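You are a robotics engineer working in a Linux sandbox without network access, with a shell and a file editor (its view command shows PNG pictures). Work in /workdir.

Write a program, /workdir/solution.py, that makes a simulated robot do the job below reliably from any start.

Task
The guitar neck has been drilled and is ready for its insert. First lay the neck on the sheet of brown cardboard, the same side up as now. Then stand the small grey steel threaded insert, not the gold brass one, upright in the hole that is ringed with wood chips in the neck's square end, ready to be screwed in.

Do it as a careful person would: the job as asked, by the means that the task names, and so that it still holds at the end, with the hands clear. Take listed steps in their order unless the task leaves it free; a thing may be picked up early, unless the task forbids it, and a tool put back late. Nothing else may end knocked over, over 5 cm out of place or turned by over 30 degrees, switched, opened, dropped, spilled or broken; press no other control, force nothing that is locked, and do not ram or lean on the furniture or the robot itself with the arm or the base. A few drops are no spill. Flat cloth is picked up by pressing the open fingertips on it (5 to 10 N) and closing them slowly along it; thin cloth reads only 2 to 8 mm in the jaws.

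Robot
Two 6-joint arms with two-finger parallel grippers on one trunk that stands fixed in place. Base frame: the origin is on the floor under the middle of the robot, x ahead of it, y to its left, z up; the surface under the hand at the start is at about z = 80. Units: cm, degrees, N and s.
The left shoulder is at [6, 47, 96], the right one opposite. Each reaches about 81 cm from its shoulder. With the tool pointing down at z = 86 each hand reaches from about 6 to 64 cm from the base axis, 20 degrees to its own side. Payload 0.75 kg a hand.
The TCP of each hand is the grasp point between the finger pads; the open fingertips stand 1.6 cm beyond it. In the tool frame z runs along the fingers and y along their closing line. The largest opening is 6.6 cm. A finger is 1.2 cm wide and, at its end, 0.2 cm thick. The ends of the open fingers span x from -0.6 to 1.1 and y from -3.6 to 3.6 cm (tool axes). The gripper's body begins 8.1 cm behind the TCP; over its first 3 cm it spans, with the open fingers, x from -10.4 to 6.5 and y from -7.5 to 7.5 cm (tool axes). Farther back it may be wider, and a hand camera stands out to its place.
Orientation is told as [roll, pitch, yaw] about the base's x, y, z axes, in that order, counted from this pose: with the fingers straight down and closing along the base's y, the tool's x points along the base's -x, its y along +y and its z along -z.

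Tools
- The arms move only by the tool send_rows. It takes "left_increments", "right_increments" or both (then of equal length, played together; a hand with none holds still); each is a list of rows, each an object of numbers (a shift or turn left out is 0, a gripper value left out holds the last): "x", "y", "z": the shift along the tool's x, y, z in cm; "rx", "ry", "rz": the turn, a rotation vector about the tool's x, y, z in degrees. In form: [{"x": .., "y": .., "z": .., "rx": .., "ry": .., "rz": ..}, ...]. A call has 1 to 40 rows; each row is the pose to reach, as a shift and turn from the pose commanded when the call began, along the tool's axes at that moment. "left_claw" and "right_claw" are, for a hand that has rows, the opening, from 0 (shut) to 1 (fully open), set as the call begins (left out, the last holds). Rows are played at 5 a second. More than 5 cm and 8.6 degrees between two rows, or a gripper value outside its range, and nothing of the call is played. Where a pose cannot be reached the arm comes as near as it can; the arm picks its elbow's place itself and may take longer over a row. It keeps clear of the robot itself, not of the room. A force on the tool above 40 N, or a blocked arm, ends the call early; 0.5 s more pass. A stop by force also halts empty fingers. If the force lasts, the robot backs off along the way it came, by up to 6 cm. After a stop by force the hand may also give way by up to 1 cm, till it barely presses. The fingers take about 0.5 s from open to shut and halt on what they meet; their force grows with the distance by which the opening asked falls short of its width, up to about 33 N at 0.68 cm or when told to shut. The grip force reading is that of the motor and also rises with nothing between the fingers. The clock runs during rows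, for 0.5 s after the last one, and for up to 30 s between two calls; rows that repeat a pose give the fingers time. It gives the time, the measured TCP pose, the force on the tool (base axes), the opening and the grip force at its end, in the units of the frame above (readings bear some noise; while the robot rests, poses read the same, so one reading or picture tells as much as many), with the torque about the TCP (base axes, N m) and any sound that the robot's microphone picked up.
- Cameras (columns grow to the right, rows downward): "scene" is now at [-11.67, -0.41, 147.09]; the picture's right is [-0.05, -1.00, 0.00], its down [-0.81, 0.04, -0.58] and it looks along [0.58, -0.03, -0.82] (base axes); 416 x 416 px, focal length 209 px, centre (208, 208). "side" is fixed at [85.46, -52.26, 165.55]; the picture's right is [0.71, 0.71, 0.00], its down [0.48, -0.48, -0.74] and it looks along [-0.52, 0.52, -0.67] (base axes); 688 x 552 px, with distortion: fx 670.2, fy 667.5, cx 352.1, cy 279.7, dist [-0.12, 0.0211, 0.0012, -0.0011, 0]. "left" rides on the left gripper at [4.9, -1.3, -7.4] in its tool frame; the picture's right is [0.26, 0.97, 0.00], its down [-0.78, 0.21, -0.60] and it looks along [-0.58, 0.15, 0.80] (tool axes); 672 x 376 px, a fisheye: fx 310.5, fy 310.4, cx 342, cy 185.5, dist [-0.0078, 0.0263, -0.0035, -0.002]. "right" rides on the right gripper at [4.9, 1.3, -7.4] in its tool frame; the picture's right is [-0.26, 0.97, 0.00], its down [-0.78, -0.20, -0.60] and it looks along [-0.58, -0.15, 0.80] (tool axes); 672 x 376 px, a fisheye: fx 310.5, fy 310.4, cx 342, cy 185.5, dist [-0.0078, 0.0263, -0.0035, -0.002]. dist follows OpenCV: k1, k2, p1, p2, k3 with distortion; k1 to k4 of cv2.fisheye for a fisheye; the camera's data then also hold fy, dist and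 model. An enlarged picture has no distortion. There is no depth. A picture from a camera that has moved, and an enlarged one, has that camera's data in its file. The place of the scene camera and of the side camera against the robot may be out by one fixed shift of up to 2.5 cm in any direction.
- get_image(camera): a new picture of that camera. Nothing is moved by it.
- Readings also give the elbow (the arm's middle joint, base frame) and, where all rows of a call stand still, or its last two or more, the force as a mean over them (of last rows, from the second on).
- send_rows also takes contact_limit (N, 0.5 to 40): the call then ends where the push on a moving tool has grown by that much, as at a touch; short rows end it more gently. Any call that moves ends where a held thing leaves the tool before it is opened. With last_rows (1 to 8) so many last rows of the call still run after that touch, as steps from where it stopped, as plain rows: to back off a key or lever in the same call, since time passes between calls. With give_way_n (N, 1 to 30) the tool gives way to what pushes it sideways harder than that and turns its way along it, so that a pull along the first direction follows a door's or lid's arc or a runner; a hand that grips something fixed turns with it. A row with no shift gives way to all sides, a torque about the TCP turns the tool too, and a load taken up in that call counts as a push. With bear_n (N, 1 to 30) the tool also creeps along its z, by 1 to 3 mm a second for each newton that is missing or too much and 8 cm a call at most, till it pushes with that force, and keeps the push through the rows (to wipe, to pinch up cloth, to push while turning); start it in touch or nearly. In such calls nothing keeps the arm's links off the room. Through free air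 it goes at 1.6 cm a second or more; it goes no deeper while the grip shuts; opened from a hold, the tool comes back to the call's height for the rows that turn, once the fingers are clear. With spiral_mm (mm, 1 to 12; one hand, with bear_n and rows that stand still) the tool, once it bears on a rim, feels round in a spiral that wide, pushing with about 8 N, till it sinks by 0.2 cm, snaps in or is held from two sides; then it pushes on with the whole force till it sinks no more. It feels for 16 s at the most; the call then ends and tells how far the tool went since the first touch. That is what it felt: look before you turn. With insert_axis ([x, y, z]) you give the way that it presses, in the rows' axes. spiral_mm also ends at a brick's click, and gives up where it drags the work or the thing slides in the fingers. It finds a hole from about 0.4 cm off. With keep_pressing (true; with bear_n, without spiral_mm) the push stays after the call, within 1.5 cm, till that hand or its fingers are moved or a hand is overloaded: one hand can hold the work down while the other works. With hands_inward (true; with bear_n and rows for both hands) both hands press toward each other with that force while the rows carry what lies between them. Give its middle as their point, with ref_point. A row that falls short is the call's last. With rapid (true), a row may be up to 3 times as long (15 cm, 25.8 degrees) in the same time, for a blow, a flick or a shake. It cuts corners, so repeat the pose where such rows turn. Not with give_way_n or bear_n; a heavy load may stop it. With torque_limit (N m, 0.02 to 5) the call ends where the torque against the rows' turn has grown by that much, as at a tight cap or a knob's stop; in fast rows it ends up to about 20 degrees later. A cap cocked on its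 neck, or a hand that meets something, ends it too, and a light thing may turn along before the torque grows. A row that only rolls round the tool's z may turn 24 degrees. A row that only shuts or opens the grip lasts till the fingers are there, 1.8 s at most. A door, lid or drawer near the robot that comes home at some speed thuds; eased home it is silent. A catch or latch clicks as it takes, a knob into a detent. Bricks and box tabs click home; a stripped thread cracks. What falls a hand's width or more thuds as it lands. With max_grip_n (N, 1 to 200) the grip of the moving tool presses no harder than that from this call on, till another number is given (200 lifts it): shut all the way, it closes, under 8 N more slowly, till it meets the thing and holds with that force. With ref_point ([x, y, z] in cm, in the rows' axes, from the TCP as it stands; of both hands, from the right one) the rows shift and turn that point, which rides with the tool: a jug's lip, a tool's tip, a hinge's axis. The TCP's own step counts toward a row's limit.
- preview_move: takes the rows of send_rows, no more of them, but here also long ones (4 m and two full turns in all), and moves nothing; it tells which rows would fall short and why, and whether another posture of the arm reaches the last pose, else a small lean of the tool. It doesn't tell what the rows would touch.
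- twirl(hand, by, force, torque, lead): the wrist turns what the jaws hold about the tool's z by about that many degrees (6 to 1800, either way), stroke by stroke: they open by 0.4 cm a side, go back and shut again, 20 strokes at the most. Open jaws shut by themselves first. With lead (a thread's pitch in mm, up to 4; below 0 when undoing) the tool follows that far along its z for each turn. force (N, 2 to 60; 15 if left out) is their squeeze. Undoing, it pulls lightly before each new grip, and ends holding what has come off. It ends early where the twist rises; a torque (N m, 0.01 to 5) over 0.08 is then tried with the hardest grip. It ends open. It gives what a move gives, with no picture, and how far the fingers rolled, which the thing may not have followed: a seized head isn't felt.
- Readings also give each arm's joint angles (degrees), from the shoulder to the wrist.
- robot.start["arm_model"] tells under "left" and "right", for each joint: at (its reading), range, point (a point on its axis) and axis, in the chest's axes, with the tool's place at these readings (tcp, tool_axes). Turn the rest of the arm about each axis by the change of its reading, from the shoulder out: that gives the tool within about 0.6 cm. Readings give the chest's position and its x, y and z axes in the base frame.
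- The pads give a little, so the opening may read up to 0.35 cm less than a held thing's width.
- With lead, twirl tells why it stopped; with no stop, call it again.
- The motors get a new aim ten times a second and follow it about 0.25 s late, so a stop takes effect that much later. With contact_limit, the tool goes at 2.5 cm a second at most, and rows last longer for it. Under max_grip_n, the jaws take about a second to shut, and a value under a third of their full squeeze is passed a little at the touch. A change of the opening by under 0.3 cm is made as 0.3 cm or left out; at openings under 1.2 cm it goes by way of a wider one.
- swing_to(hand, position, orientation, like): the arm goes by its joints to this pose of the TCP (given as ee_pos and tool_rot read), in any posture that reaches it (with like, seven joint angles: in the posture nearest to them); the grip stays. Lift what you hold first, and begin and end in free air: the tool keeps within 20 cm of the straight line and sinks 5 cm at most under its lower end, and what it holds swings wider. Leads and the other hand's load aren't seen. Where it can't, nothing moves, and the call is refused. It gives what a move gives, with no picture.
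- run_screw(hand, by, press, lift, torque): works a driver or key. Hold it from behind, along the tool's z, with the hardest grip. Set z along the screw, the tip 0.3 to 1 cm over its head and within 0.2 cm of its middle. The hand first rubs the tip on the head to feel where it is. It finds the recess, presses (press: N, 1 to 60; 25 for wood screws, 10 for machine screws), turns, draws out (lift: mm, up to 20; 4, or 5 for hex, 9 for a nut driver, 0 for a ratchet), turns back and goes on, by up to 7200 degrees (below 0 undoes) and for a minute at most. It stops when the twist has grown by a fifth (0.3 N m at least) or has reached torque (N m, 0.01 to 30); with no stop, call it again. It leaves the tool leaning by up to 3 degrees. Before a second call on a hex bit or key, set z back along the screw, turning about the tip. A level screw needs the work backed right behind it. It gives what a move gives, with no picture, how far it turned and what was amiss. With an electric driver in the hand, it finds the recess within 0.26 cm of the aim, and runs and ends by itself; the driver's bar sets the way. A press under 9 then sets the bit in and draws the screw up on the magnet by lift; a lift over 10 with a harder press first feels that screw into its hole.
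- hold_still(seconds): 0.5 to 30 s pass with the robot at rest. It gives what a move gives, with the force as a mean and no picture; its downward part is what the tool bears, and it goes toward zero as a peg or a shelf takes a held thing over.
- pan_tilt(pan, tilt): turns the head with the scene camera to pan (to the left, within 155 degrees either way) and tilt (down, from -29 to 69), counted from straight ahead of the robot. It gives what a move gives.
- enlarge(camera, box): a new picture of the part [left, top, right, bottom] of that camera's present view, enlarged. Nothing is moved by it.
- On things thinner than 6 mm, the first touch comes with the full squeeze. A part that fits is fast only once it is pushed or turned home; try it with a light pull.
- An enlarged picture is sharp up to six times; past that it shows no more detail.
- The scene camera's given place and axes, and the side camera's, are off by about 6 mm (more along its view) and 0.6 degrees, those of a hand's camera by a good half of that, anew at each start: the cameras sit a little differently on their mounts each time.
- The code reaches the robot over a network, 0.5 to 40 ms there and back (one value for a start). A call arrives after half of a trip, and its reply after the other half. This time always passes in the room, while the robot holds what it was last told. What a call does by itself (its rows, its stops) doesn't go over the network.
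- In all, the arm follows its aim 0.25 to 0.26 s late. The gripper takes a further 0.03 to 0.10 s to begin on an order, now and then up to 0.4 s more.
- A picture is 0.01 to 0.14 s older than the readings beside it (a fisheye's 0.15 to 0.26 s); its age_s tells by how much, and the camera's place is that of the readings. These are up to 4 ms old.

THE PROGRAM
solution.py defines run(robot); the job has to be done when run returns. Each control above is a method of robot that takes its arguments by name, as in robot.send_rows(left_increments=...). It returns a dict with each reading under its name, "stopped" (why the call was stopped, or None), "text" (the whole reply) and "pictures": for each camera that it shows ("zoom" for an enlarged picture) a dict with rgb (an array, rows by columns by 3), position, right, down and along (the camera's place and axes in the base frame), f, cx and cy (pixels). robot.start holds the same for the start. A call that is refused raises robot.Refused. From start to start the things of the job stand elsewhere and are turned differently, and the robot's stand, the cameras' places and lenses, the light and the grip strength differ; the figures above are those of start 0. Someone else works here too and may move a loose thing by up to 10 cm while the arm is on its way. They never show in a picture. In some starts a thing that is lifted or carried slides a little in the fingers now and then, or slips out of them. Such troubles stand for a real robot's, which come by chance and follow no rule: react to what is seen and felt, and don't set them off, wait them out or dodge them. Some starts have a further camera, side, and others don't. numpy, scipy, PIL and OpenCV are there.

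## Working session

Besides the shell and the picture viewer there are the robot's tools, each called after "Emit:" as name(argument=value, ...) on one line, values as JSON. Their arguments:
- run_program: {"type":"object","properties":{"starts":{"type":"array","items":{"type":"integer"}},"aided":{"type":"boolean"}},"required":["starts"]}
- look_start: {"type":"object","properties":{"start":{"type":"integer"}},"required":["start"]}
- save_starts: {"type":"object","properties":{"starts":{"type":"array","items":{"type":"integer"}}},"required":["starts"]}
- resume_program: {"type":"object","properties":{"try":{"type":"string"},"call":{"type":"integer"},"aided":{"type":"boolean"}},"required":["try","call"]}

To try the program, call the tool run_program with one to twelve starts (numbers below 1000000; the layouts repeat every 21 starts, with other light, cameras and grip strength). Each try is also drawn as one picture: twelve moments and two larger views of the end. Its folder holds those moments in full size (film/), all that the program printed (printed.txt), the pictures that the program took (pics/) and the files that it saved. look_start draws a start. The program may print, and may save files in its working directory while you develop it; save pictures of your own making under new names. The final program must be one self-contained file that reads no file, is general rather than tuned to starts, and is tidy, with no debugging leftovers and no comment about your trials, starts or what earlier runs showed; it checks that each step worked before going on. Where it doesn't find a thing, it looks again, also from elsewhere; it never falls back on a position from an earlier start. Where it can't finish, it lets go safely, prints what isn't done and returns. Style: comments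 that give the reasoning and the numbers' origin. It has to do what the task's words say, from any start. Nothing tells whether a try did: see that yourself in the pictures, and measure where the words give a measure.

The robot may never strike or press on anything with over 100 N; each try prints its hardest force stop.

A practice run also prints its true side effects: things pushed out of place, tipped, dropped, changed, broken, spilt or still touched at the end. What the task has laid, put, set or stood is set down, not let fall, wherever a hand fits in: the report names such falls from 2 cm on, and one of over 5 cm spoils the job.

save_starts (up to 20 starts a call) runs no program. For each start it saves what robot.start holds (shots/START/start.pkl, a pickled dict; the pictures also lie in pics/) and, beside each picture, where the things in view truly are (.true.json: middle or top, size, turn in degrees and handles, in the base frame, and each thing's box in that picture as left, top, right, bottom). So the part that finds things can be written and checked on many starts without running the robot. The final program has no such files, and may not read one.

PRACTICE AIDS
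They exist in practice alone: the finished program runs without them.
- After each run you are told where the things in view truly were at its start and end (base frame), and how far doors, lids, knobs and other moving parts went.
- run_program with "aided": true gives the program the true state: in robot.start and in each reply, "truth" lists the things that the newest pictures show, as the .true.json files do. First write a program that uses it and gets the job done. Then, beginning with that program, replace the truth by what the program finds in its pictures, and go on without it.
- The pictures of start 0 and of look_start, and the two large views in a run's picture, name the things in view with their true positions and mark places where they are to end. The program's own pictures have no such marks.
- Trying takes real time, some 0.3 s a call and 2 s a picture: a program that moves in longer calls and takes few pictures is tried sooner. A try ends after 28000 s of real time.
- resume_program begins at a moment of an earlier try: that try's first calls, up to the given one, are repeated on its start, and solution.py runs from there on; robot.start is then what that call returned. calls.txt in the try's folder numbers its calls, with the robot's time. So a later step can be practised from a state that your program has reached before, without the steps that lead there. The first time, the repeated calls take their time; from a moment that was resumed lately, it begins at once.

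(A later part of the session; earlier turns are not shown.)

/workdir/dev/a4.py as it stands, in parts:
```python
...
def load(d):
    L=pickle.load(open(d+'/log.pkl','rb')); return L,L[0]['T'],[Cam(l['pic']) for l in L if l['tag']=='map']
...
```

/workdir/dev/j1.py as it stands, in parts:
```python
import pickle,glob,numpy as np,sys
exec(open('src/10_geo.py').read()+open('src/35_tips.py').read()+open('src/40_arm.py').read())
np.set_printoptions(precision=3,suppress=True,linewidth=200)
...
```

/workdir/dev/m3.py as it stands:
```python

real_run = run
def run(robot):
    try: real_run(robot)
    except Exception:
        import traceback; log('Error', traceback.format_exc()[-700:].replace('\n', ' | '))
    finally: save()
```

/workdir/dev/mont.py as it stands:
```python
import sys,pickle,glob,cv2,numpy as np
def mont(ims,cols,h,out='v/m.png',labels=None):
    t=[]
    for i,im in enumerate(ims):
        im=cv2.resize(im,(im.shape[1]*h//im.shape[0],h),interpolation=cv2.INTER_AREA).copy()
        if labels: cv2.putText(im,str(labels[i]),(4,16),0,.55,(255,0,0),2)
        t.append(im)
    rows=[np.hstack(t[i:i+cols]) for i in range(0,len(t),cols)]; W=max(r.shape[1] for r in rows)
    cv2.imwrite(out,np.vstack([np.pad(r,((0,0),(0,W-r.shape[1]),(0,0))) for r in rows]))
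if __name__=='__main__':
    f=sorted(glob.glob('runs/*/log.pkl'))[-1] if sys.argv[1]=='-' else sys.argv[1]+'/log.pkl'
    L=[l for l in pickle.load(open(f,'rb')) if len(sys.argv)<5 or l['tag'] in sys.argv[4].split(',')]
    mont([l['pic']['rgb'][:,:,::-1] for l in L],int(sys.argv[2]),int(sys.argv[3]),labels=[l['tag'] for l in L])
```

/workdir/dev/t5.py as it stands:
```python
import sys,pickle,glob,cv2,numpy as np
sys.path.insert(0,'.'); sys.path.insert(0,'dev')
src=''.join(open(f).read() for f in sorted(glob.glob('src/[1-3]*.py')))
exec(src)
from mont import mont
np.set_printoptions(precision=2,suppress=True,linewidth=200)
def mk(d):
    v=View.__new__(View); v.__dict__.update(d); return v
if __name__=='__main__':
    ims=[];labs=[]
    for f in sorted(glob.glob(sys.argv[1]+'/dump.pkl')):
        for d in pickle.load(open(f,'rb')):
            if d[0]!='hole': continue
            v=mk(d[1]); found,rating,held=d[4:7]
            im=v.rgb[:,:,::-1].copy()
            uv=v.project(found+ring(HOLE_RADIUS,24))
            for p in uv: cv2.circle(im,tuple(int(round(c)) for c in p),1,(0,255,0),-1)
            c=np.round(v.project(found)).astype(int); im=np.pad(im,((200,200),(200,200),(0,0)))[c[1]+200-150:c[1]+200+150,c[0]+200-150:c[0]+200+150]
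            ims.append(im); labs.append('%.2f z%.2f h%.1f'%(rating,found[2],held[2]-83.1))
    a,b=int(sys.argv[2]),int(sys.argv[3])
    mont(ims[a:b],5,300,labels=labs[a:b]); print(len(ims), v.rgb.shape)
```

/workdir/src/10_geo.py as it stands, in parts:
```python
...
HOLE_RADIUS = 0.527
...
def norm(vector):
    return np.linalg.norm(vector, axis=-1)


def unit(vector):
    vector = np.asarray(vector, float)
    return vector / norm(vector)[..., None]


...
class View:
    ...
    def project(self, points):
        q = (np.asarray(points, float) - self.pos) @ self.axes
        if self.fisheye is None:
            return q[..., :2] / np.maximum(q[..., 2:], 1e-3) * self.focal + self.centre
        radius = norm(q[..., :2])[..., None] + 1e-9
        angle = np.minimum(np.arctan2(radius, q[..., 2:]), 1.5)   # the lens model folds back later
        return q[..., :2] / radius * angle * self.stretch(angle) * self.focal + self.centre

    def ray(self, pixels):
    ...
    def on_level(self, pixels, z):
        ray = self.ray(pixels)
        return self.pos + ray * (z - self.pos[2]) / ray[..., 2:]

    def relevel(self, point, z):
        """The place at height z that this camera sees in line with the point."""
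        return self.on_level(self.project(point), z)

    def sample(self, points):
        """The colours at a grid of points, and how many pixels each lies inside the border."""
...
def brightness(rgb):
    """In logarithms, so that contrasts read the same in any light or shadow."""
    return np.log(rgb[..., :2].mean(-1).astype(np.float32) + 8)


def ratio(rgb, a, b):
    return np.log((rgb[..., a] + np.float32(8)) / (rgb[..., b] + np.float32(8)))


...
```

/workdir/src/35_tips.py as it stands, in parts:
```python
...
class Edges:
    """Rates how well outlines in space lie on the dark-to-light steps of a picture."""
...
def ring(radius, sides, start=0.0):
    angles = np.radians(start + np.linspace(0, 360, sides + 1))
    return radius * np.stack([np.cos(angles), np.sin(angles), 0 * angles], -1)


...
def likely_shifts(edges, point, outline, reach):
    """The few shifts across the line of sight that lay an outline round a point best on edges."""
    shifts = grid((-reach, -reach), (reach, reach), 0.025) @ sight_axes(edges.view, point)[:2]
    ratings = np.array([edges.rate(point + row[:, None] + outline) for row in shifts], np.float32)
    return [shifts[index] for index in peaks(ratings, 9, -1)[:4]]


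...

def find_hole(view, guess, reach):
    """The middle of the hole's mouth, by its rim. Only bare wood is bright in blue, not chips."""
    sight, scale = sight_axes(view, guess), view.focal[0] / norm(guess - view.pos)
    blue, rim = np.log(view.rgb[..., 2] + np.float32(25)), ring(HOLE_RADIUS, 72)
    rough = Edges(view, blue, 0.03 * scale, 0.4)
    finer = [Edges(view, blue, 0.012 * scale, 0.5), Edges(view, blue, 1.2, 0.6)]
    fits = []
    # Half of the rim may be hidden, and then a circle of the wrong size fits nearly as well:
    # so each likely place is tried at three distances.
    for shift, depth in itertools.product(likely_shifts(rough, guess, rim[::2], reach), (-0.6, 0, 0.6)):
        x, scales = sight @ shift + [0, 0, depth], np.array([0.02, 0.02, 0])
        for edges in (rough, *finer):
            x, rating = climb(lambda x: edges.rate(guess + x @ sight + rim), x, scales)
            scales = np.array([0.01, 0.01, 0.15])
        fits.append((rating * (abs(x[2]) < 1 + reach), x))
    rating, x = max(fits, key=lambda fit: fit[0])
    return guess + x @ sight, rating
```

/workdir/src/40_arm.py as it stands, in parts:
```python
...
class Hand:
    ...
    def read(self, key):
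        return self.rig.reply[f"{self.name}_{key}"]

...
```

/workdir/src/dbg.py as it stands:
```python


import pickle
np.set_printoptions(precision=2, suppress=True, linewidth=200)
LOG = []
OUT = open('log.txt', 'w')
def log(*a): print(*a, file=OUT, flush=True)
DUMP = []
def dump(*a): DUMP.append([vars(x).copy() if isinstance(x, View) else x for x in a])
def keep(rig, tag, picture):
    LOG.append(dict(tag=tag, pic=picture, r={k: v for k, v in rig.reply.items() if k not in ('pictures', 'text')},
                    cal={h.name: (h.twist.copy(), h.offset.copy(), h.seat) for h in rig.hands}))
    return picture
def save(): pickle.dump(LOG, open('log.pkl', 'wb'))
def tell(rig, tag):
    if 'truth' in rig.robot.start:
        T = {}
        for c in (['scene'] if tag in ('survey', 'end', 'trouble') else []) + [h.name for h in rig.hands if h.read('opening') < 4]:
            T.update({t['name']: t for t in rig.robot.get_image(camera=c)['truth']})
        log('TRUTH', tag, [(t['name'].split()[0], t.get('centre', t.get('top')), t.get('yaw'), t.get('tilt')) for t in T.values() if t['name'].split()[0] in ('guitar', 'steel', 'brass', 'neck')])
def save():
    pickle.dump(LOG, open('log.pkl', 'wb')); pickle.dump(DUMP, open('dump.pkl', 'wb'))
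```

View /workdir/v/m.png

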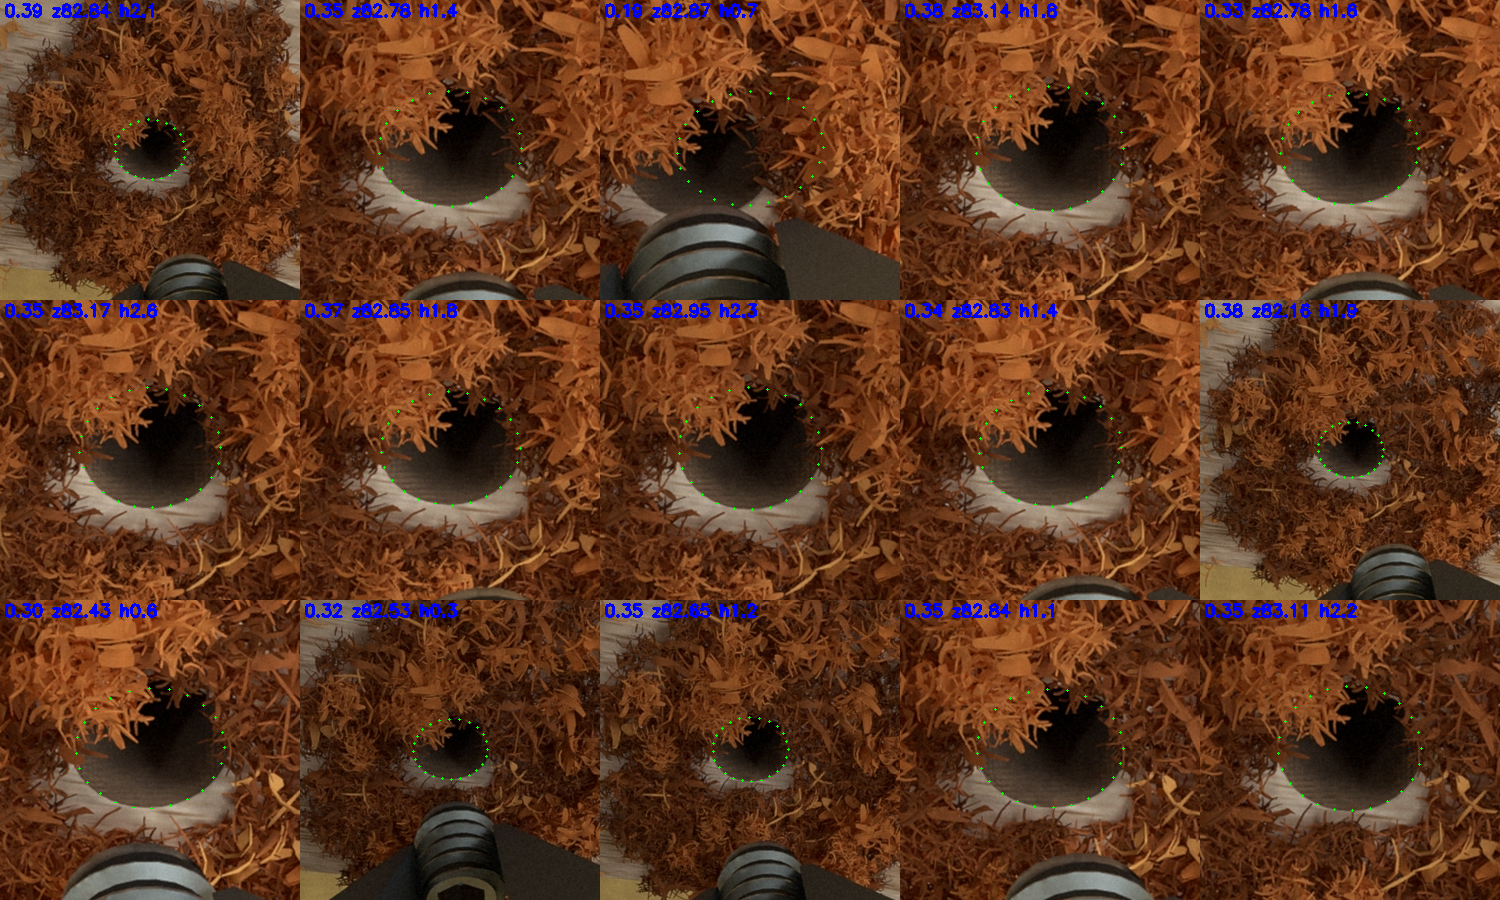

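```bash
cd /workdir && cat > dev/t10.py <<'EOF'
import sys
sys.path.insert(0,'dev')
from t5 import *
for f in sorted(glob.glob('runs/02[6-9]*/dump.pkl')+glob.glob('runs/03*/dump.pkl')):
    D=pickle.load(open(f,'rb')); H=[d for d in D if d[0]=='hole']
    if not H: continue
    last=[d for d in D if d[0]=='socket'][-1]; foot=last[5]-1.3*last[6]
    v=mk(H[-1][1]); ray=unit(H[-1][4]-v.pos)
    print(f[5:-9],'hole z',np.array([d[4][2] for d in H[-4:]]),'rating',np.array([d[5] for d in H[-4:]]),'seated z %.2f'%foot[2],'slant %.0f'%np.degrees(np.arccos(-ray[2])))
EOF
python3 dev/t10.py
```

```text
026_start11 hole z [83.11 83.05 83.05 83.08] rating [0.53 0.54 0.57 0.54] seated z 83.07 slant 39
027_start32 hole z [82.96 83.08 83.17] rating [0.62 0.53 0.5 ] seated z 83.14 slant 38
028_start0 hole z [82.93 83.13 83.14] rating [0.46 0.47 0.48] seated z 83.09 slant 43
028_start1 hole z [83.06 83.15 83.14] rating [0.55 0.49 0.39] seated z 83.15 slant 48
028_start10 hole z [83.16 83.11 83.18 83.11] rating [0.47 0.44 0.51 0.5 ] seated z 83.12 slant 36
028_start13 hole z [82.98 83.09 83.12] rating [0.51 0.52 0.49] seated z 83.06 slant 41
028_start14 hole z [83.12 83.21 83.22] rating [0.6  0.57 0.57] seated z 83.22 slant 38
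028_start5 hole z [82.68 83.27 83.27 83.21] rating [0.32 0.38 0.45 0.43] seated z 83.13 slant 44
028_start7 hole z [83.03 83.23 83.08] rating [0.44 0.44 0.48] seated z 83.07 slant 45
028_start8 hole z [83.15 83.13 83.07] rating [0.44 0.38 0.39] seated z 83.06 slant 49
028_start9 hole z [83.12 83.16 83.22] rating [0.44 0.43 0.37] seated z 83.13 slant 47
029_start2 hole z [83.21 83.25 83.22 83.18] rating [0.62 0.59 0.62 0.6 ] seated z 83.13 slant 35
030_start15 hole z [83.03 83.03 83.06 83.05] rating [0.2  0.62 0.56 0.51] seated z 83.02 slant 49
030_start16 hole z [82.99 83.07 83.01 83.01] rating [0.45 0.43 0.44 0.42] seated z 82.96 slant 45
030_start17 hole z [82.95 83.06 83.02] rating [0.48 0.46 0.45] seated z 82.98 slant 39
030_start18 hole z [83.32 83.45 83.39 83.45] rating [0.35 0.4  0.38 0.36] seated z 83.43 slant 33
030_start19 hole z [83.05 83.22 83.22] rating [0.48 0.51 0.53] seated z 83.16 slant 37
030_start20 hole z [82.96 83.09 83.06] rating [0.57 0.49 0.5 ] seated z 83.04 slant 36
030_start23 hole z [82.93 83.09 83.09] rating [0.49 0.48 0.48] seated z 83.07 slant 38
030_start33 hole z [83.13 83.24 83.18] rating [0.47 0.53 0.53] seated z 83.19 slant 40
030_start44 hole z [83.09 83.21 83.83 83.16] rating [0.37 0.35 0.26 0.36] seated z 83.09 slant 37
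030_start45 hole z [82.85 82.96 82.95] rating [0.41 0.41 0.39] seated z 82.90 slant 47
```

```bash
cd /workdir && python3 - <<'EOF'
p='src/35_tips.py'; s=open(p).read()
a=s.index('def find_hole')
s=s[:a]+'''def find_hole(view, guess, reach):
    """The middle of the hole's mouth, and how much of its rim shows between the chips.

    The rim's known size gives its distance. The less of it shows, the more the guess's
    height counts, which is good to about 0.12.
    """
    scale = view.focal[0] / norm(guess - view.pos)          # pixels to the cm
    # Only bare wood is bright in blue, not chips.
    rough = Edges(view, np.log(view.rgb[..., 2] + np.float32(25)), 0.03 * scale, 0.4)
    spokes, radii = ring(1, 120)[1:, None], HOLE_RADIUS + np.arange(-0.2, 0.2, 0.002)[:, None]

    def fit(middle):
        for width in (0.04, 0.015, 0.008):
            points = middle + spokes * radii
            rgb = cv2.GaussianBlur(view.sample(points)[0], (25, 1), 4)
            light, red = brightness(rgb), ratio(rgb, 0, 2)
            rise = np.gradient(rgb[..., 2], axis=1) * (np.abs(radii[:, 0] - HOLE_RADIUS) < 3 * width)
            spoke, at = np.arange(len(spokes)), rise.argmax(1).clip(20, len(radii) - 21)
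            # On the true rim lit wood meets the shaded wall, and neither has the chips' red.
            clean = ((light[spoke, at + 20] - light[spoke, at - 20] > 0.35)
                     & (np.maximum(red[spoke, at + 20], red[spoke, at - 20]) < 0.75))
            if clean.sum() < 12:
                return 0, middle
            pixels = view.project(points[spoke, at][clean])

            def misses(x):
                return norm(view.on_level(pixels, x[2]) - x) - HOLE_RADIUS

            middle = least_squares(lambda x: np.r_[misses(x) / width, (x[2] - guess[2]) / PRIOR],
                                   middle, loss="cauchy").x
        return np.sum(np.abs(misses(middle)) < 0.015) / len(spokes), middle

    shifts = likely_shifts(rough, guess, ring(HOLE_RADIUS, 36), reach)
    shown, middle = max((fit(view.relevel(guess + shift, guess[2])) for shift in shifts), key=lambda f: f[0])
    return middle, shown
PRIOR=0.25
'''
open(p,'w').write(s)
EOF
cat > dev/t10.py <<'EOF'
import sys,time
sys.path.insert(0,'dev')
import t5
from t5 import *
if len(sys.argv)>2: t5.PRIOR=float(sys.argv[2])
E=[]
for f in sorted(sum([glob.glob(g+'/dump.pkl') for g in sys.argv[1].split(',')],[])):
    D=pickle.load(open(f,'rb')); H=[d for d in D if d[0]=='hole']
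    if not H: continue
    last=[d for d in D if d[0]=='socket'][-1]; foot=last[5]-1.3*last[6]
    out=[]
    for d in H[-3:]:
        v=mk(d[1]); m,r=find_hole(v,v.relevel(d[2],83.1),d[3]); out.append('%s %.2f%s'%(m-foot,r,'w' if d[3]>1 else ' ')); E.append(np.r_[m-foot,r,d[3]>1,d[4]-foot])
    print(f[9:-9].ljust(8),*out)
E=np.array(E)
for w in (0,1): e=E[E[:,4]==w]; print('wide',w,'new mean',e[:,:4].mean(0),'sd',e[:,:4].std(0),'old mean',e[:,5:].mean(0),'sd',e[:,5:].std(0))
EOF
python3 dev/t10.py 'runs/02[6-9]*,runs/03*'
```

```text
start11  [-0.25  0.11  0.03] 0.54  [-0.08  0.01  0.01] 0.57  [-0.07  0.01  0.01] 0.56 
start32  [ 0.07  0.06 -0.04] 0.46w [ 0.05  0.05 -0.01] 0.42  [ 0.06  0.05 -0.  ] 0.41 
start0   [ 0.06 -0.01 -0.  ] 0.41w [0.07 0.   0.03] 0.38  [0.08 0.01 0.05] 0.28 
start1   [0.02 0.06 0.  ] 0.47w [-0.01  0.03  0.01] 0.45  [-0.01 -0.01  0.01] 0.41 
start10  [-0.2   0.13  0.04] 0.42  [-0.05  0.01  0.09] 0.42  [-0.06  0.05  0.03] 0.43 
start13  [ 0.03  0.01 -0.01] 0.43w [-0.08  0.05  0.07] 0.39  [-0.08  0.06  0.14] 0.38 
start14  [ 0.04 -0.01  0.02] 0.21w [-0.03 -0.01  0.04] 0.19  [ 0.04 -0.04 -0.04] 0.21 
start5   [0.1  0.   0.07] 0.35  [ 0.03 -0.05  0.12] 0.36  [ 0.04 -0.05  0.09] 0.37 
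start7   [ 0.1  -0.01  0.02] 0.49w [ 0.12 -0.01  0.07] 0.46  [ 0.12 -0.02 -0.02] 0.26 
start8   [0.02 0.01 0.03] 0.39w [-0.03  0.02  0.05] 0.38  [-0.06  0.02  0.04] 0.21 
start9   [0.03 0.   0.04] 0.36w [0.   0.03 0.03] 0.39  [0.01 0.06 0.06] 0.21 
start2   [-0.08 -0.04  0.14] 0.57  [-0.05 -0.1   0.13] 0.59  [-0.06 -0.12  0.08] 0.56 
start15  [-0.03  0.02  0.03] 0.38w [-0.08  0.05  0.03] 0.36  [-0.07  0.07  0.04] 0.12 
start16  [ 0.06 -0.17  0.14] 0.00  [-0.07 -0.07  0.14] 0.00  [-0.2  -0.04  0.14] 0.00 
start17  [-0.02  0.06  0.04] 0.47w [-0.03  0.05  0.07] 0.44  [-0.03  0.02  0.05] 0.44 
start18  [-0.1  -0.05  0.02] 0.38w [-0.12 -0.04 -0.01] 0.38  [-0.04 -0.02 -0.05] 0.41 
start19  [0.04 0.08 0.02] 0.47w [-0.02  0.07  0.05] 0.49  [-0.05  0.07  0.06] 0.51 
start20  [ 0.01 -0.03  0.01] 0.42w [-0.06 -0.01  0.08] 0.40  [-0.1  -0.02  0.03] 0.43 
start23  [ 0.01 -0.06  0.07] 0.38w [ 0.01 -0.05  0.08] 0.46  [ 0.02 -0.04  0.03] 0.41 
start33  [ 0.   -0.04  0.04] 0.47w [-0.01 -0.02  0.05] 0.51  [-0.04 -0.05 -0.01] 0.53 
start44  [0.04 0.01 0.08] 0.39  [0.   0.   0.04] 0.38  [ 0.   -0.02  0.08] 0.37 
start45  [-0.21  0.08  0.2 ] 0.00w [-0.24  0.09  0.2 ] 0.00  [-0.25  0.12  0.2 ] 0.00 
wide 0 new mean [-0.03  0.01  0.06  0.36] sd [0.09 0.06 0.05 0.16] old mean [-0.03 -0.    0.06] sd [0.1  0.06 0.11]
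wide 1 new mean [0.   0.01 0.03 0.39] sd [0.07 0.04 0.05 0.12] old mean [ 0.08  0.   -0.06] sd [0.08 0.04 0.07]
```

```bash
cd /workdir; ls; wc -l src/*; cat mk.sh; cat src/10_geo.py src/35_tips.py
```

```text
__pycache__
dev
mk.sh
pics
runs
shots
solution.py
src
start0
v
  197 src/10_geo.py
  154 src/20_map.py
   96 src/30_reg.py
  129 src/35_tips.py
  303 src/40_arm.py
  151 src/50_neck.py
  302 src/60_insert.py
   45 src/70_main.py
   22 src/dbg.py
 1399 total
#!/bin/bash
cat src/[1-7]*.py src/dbg.py ${1:-dev/m3.py} > solution.py; python3 -m py_compile solution.py
"""Lay the guitar neck on the cardboard, then stand the steel insert in its hole.

The head camera maps the bench from above. Each hand matches its own pictures to that
map, which takes out what the motor readings and the camera mounts are off by. Both hands
carry the neck; one hand then takes the insert and steers it into the hole by sight.
Units are cm, degrees and N, in the base frame unless a comment says otherwise.
"""
import copy
import itertools
import re

import cv2
import numpy as np
from scipy.optimize import least_squares, minimize
from scipy.spatial.transform import Rotation

# The work, as measured on top-down pictures of it.
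BENCH_Z = 80.0
SHEET_Z = 80.4
SHEET_SIZE = np.array([78.0, 34.6])     # the width is taken at the ends of its bowed edge
NECK_HEIGHT = 2.7
FINGERBOARD = 0.6                       # the height of the dark stripe at the foot of its sides
# Along the neck, distances count from the hole toward the head: (distance, half width).
NECK_OUTLINE = np.array([[-5.6, 2.8], [7, 2.65], [41.3, 2.2], [43, 2.3], [45.3, 3.7],
                         [57, 2.9], [58.5, 1.0]])
NECK_MIDDLE = NECK_OUTLINE[[0, -1], 0].mean()
NECK_RIM = np.vstack([NECK_OUTLINE, NECK_OUTLINE * [1, -1]])
TUNERS = np.array([[d, side * w] for d, w in ((46.55, 2.15), (50.55, 1.97), (54.55, 1.8))
                   for side in (-1, 1)])
INSERT_RADIUS, INSERT_HEIGHT = 0.6, 1.3
SOCKET_FLATS = 0.6                      # the hexagon in the insert's top, across its flats
HOLE_RADIUS = 0.527

UP = np.array([0.0, 0.0, 1.0])
DOWN = np.diag([-1.0, 1.0, -1.0])       # the tool's axes at orientation [0, 0, 0]


class Trouble(Exception):
    """A step did not work. The caller looks again and has another go."""


# ---------------------------------------------------------------- geometry

def turn(vector):
    return Rotation.from_rotvec(vector, degrees=True).as_matrix()


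def rotvec(matrix):
    return Rotation.from_matrix(matrix).as_rotvec(degrees=True)


def nearest_rotation(matrix):
    u, _, vt = np.linalg.svd(matrix)
    return u @ vt


def norm(vector):
    return np.linalg.norm(vector, axis=-1)


def unit(vector):
    vector = np.asarray(vector, float)
    return vector / norm(vector)[..., None]


def heading(vector):
    return np.degrees(np.arctan2(vector[1], vector[0]))


def at_height(xy, z):
    xy = np.asarray(xy, float)[..., :2]
    return np.concatenate([xy, np.broadcast_to(z, xy.shape[:-1])[..., None]], -1)


def leaning(azimuth, lean):
    """Tool axes with the fingers leaning toward an azimuth and closing level."""
    return turn(azimuth * UP) @ turn([0, -lean, 0]) @ DOWN


class Frame:
    """Where a flat-lying thing is: an origin and the heading of its long axis."""

    def __init__(self, origin, yaw):
        self.origin, self.yaw = np.array(origin[:2], float), float(yaw)
        self.axes = turn(yaw * UP)[:2, :2]

    def world(self, local):
        return self.origin + np.asarray(local, float) @ self.axes.T

    def local(self, points):
        return (np.asarray(points, float)[..., :2] - self.origin) @ self.axes


def inside_sheet(sheet, points):
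    """How far points lie inside the sheet's edge (below 0: outside)."""
    return (SHEET_SIZE / 2 - np.abs(sheet.local(points))).min(-1)


def outside_neck(neck, points):
    """How far points lie from the neck's outline (below 0: on the neck)."""
    along, across = np.moveaxis(neck.local(points), -1, 0)
    beyond = np.maximum(NECK_OUTLINE[0, 0] - along, along - NECK_OUTLINE[-1, 0])
    return np.maximum(np.abs(across) - np.interp(along, *NECK_OUTLINE.T), beyond)


def surface_z(sheet, points):
    return np.where(inside_sheet(sheet, points) > 0, SHEET_Z, BENCH_Z)


class View:
    """A picture with its camera: pinhole, or fisheye for a hand's whole picture."""

    def __init__(self, picture):
        self.rgb = picture["rgb"]
        self.pos = np.array(picture["position"], float)
        self.axes = nearest_rotation(np.array([picture[k] for k in ("right", "down", "along")]).T)
        self.focal = np.array([picture["f"], picture.get("fy", picture["f"])])
        self.centre = np.array([picture["cx"], picture["cy"]])
        self.fisheye = picture["dist"] if picture.get("model") == "fisheye" else None

    def move(self, pivot, shift, rotation):
        self.pos = pivot + shift + rotation @ (self.pos - pivot)
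        self.axes = rotation @ self.axes

    def moved(self, pivot, shift, rotation):
        other = copy.copy(self)
        other.move(pivot, shift, rotation)
        return other

    def stretch(self, angle):
        return 1 + sum(k * angle ** (2 * i + 2) for i, k in enumerate(self.fisheye))

    def project(self, points):
        q = (np.asarray(points, float) - self.pos) @ self.axes
        if self.fisheye is None:
            return q[..., :2] / np.maximum(q[..., 2:], 1e-3) * self.focal + self.centre
        radius = norm(q[..., :2])[..., None] + 1e-9
        angle = np.minimum(np.arctan2(radius, q[..., 2:]), 1.5)   # the lens model folds back later
        return q[..., :2] / radius * angle * self.stretch(angle) * self.focal + self.centre

    def ray(self, pixels):
        xy = (np.asarray(pixels, float) - self.centre) / self.focal
        radius = norm(xy)[..., None] + 1e-9
        angle = np.arctan(radius)
        if self.fisheye is not None:
            for _ in range(8):
                angle = radius / self.stretch(angle)
        return np.concatenate([xy / radius * np.sin(angle), np.cos(angle)], -1) @ self.axes.T

    def on_level(self, pixels, z):
        ray = self.ray(pixels)
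        return self.pos + ray * (z - self.pos[2]) / ray[..., 2:]

    def relevel(self, point, z):
        """The place at height z that this camera sees in line with the point."""
        return self.on_level(self.project(point), z)

    def sample(self, points):
        """The colours at a grid of points, and how many pixels each lies inside the border."""
        uv = self.project(points).astype(np.float32)
        inset = np.minimum(uv, np.array(self.rgb.shape[1::-1]) - 1 - uv).min(-1)
        colours = cv2.remap(self.rgb, uv[..., 0], uv[..., 1], cv2.INTER_LINEAR,
                            borderMode=cv2.BORDER_REPLICATE)
        return colours.astype(np.float32), inset


def grid(low, high, step):
    """The xy of a top-down picture whose rows run along x and columns along y."""
    return np.stack(np.meshgrid(*[np.arange(a, b, step) for a, b in zip(low, high)],
                                indexing="ij"), -1)


def blur(image, sigma):
    return cv2.GaussianBlur(image.astype(np.float32), (0, 0), sigma)


def disc(radius):
    return cv2.getStructuringElement(cv2.MORPH_ELLIPSE, (2 * radius + 1,) * 2)


def brightness(rgb):
    """In logarithms, so that contrasts read the same in any light or shadow."""
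    return np.log(rgb[..., :2].mean(-1).astype(np.float32) + 8)


def ratio(rgb, a, b):
    return np.log((rgb[..., a] + np.float32(8)) / (rgb[..., b] + np.float32(8)))


def peak(image):
    return np.unravel_index(np.argmax(image), image.shape)


def peaks(image, spacing, floor):
    """Local maxima over a floor, the highest first."""
    top = cv2.dilate(image, np.ones((spacing, spacing), np.uint8))
    return sorted(map(tuple, np.argwhere((image == top) & (image > floor))), key=lambda i: -image[i])


# ---------------------------------------------------------------- outlines in a hand's picture

class Edges:
    """Rates how well outlines in space lie on the dark-to-light steps of a picture."""

    def __init__(self, view, image, sigma, contrast):
        rows, cols = np.gradient(blur(image, sigma))
        self.view, self.slope = view, np.dstack([cols, rows]) * np.float32(2.5 * sigma / contrast)

    def steps(self, outlines):
        """For each piece of lines that run anticlockwise round something dark: -1 to 1."""
        uv = self.view.project(outlines)
        middle = ((uv[..., 1:, :] + uv[..., :-1, :]) / 2).astype(np.float32)
        along = unit(np.diff(uv, axis=-2))
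        flat = middle.reshape(-1, *middle.shape[-2:])
        slope = cv2.remap(self.slope, flat, None, cv2.INTER_LINEAR).reshape(middle.shape)
        return np.tanh(slope[..., 1] * along[..., 0] - slope[..., 0] * along[..., 1])

    def rate(self, outlines):
        return self.steps(outlines).mean(-1)


def divided(corners, pieces):
    """A line through corners with so many pieces to each side."""
    at = np.linspace(0, len(corners) - 1, (len(corners) - 1) * pieces + 1)
    return np.stack([np.interp(at, range(len(corners)), c) for c in np.transpose(corners)], -1)


def ring(radius, sides, start=0.0):
    angles = np.radians(start + np.linspace(0, 360, sides + 1))
    return radius * np.stack([np.cos(angles), np.sin(angles), 0 * angles], -1)


def climb(rate, start, scales):
    """The nearest best fit, and its rating."""
    simplex = np.vstack([np.zeros(len(start)), np.eye(len(start))])
    fit = minimize(lambda x: -rate(start + x * scales), simplex[0], method="Nelder-Mead",
                   options=dict(initial_simplex=simplex, xatol=0.02, fatol=1e-4))
    return start + fit.x * scales, -fit.fun


def sight_axes(view, point):
    """Across, across, and along the line of sight to a point, as rows."""
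    along = unit(point - view.pos)
    across = unit(np.cross(view.axes[:, 1], along))
    return np.array([across, np.cross(along, across), along])


def likely_shifts(edges, point, outline, reach):
    """The few shifts across the line of sight that lay an outline round a point best on edges."""
    shifts = grid((-reach, -reach), (reach, reach), 0.025) @ sight_axes(edges.view, point)[:2]
    ratings = np.array([edges.rate(point + row[:, None] + outline) for row in shifts], np.float32)
    return [shifts[index] for index in peaks(ratings, 9, -1)[:4]]


def tipping(axis):
    """The shortest turn that takes the vertical to this axis."""
    pivot = np.cross(UP, axis)
    return turn(pivot * np.degrees(np.arctan2(norm(pivot), axis[2])) / (norm(pivot) + 1e-9))


def find_socket(view, guess, reach, axis=UP):
    """The insert's top, by its dark hexagon: centre, axis, and how well it fits.

    The hexagon's known size gives its distance, and its foreshortening gives the tilt.
    """
    sight, image, tipped = sight_axes(view, guess), brightness(view.rgb), tipping(axis)
    scale = view.focal[0] / norm(guess - view.pos)          # pixels to the cm
    scale *= max(-sight[2] @ axis, 0.2) ** 0.5              # a slanting view needs finer edges
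    rough, fine = Edges(view, image, 0.035 * scale, 0.3), Edges(view, image, 1.2, 0.4)
    middling = Edges(view, image, 0.014 * scale, 0.4)
    hexagon = divided(ring(SOCKET_FLATS / np.sqrt(3), 6), 10)
    fits = []

    def axes(x):
        return tipped @ turn([x[4], x[5], 0]) @ turn(x[3] * UP)

    def outline(x):
        return guess + x[:3] @ sight + hexagon @ axes(x).T

    for shift in likely_shifts(rough, guess, ring(0.53 * SOCKET_FLATS, 18) @ tipped.T, reach):
        tries = [np.r_[sight @ shift, angle, 0, 0] for angle in range(0, 60, 6)]
        x, scales = max(tries, key=lambda x: rough.rate(outline(x))), np.array([0.02, 0.02, 0.4, 4, 3, 3])
        for edges in (rough, middling, fine):
            x, rating = climb(lambda x: edges.rate(outline(x)), x, scales)
            scales = scales / 2
        fits.append((rating * (abs(x[2]) < 1.5 + reach), x))
    rating, x = max(fits, key=lambda fit: fit[0])
    return guess + x[:3] @ sight, axes(x) @ UP, rating


def find_hole(view, guess, reach):
    """The middle of the hole's mouth, and how much of its rim shows between the chips.

    The rim's known size gives its distance. The less of it shows, the more the guess's
    height counts, which is good to about 0.12.
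    """
    scale = view.focal[0] / norm(guess - view.pos)          # pixels to the cm
    # Only bare wood is bright in blue, not chips.
    rough = Edges(view, np.log(view.rgb[..., 2] + np.float32(25)), 0.03 * scale, 0.4)
    spokes, radii = ring(1, 120)[1:, None], HOLE_RADIUS + np.arange(-0.2, 0.2, 0.002)[:, None]

    def fit(middle):
        for width in (0.04, 0.015, 0.008):
            points = middle + spokes * radii
            rgb = cv2.GaussianBlur(view.sample(points)[0], (25, 1), 4)
            light, red = brightness(rgb), ratio(rgb, 0, 2)
            rise = np.gradient(rgb[..., 2], axis=1) * (np.abs(radii[:, 0] - HOLE_RADIUS) < 3 * width)
            spoke, at = np.arange(len(spokes)), rise.argmax(1).clip(20, len(radii) - 21)
            # On the true rim lit wood meets the shaded wall, and neither has the chips' red.
            clean = ((light[spoke, at + 20] - light[spoke, at - 20] > 0.35)
                     & (np.maximum(red[spoke, at + 20], red[spoke, at - 20]) < 0.75))
            if clean.sum() < 12:
                return 0, middle
            pixels = view.project(points[spoke, at][clean])

            def misses(x):
                return norm(view.on_level(pixels, x[2]) - x) - HOLE_RADIUS

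            middle = least_squares(lambda x: np.r_[misses(x) / width, (x[2] - guess[2]) / PRIOR],
                                   middle, loss="cauchy").x
        return np.sum(np.abs(misses(middle)) < 0.015) / len(spokes), middle

    shifts = likely_shifts(rough, guess, ring(HOLE_RADIUS, 36), reach)
    shown, middle = max((fit(view.relevel(guess + shift, guess[2])) for shift in shifts), key=lambda f: f[0])
    return middle, shown
PRIOR=0.25
```

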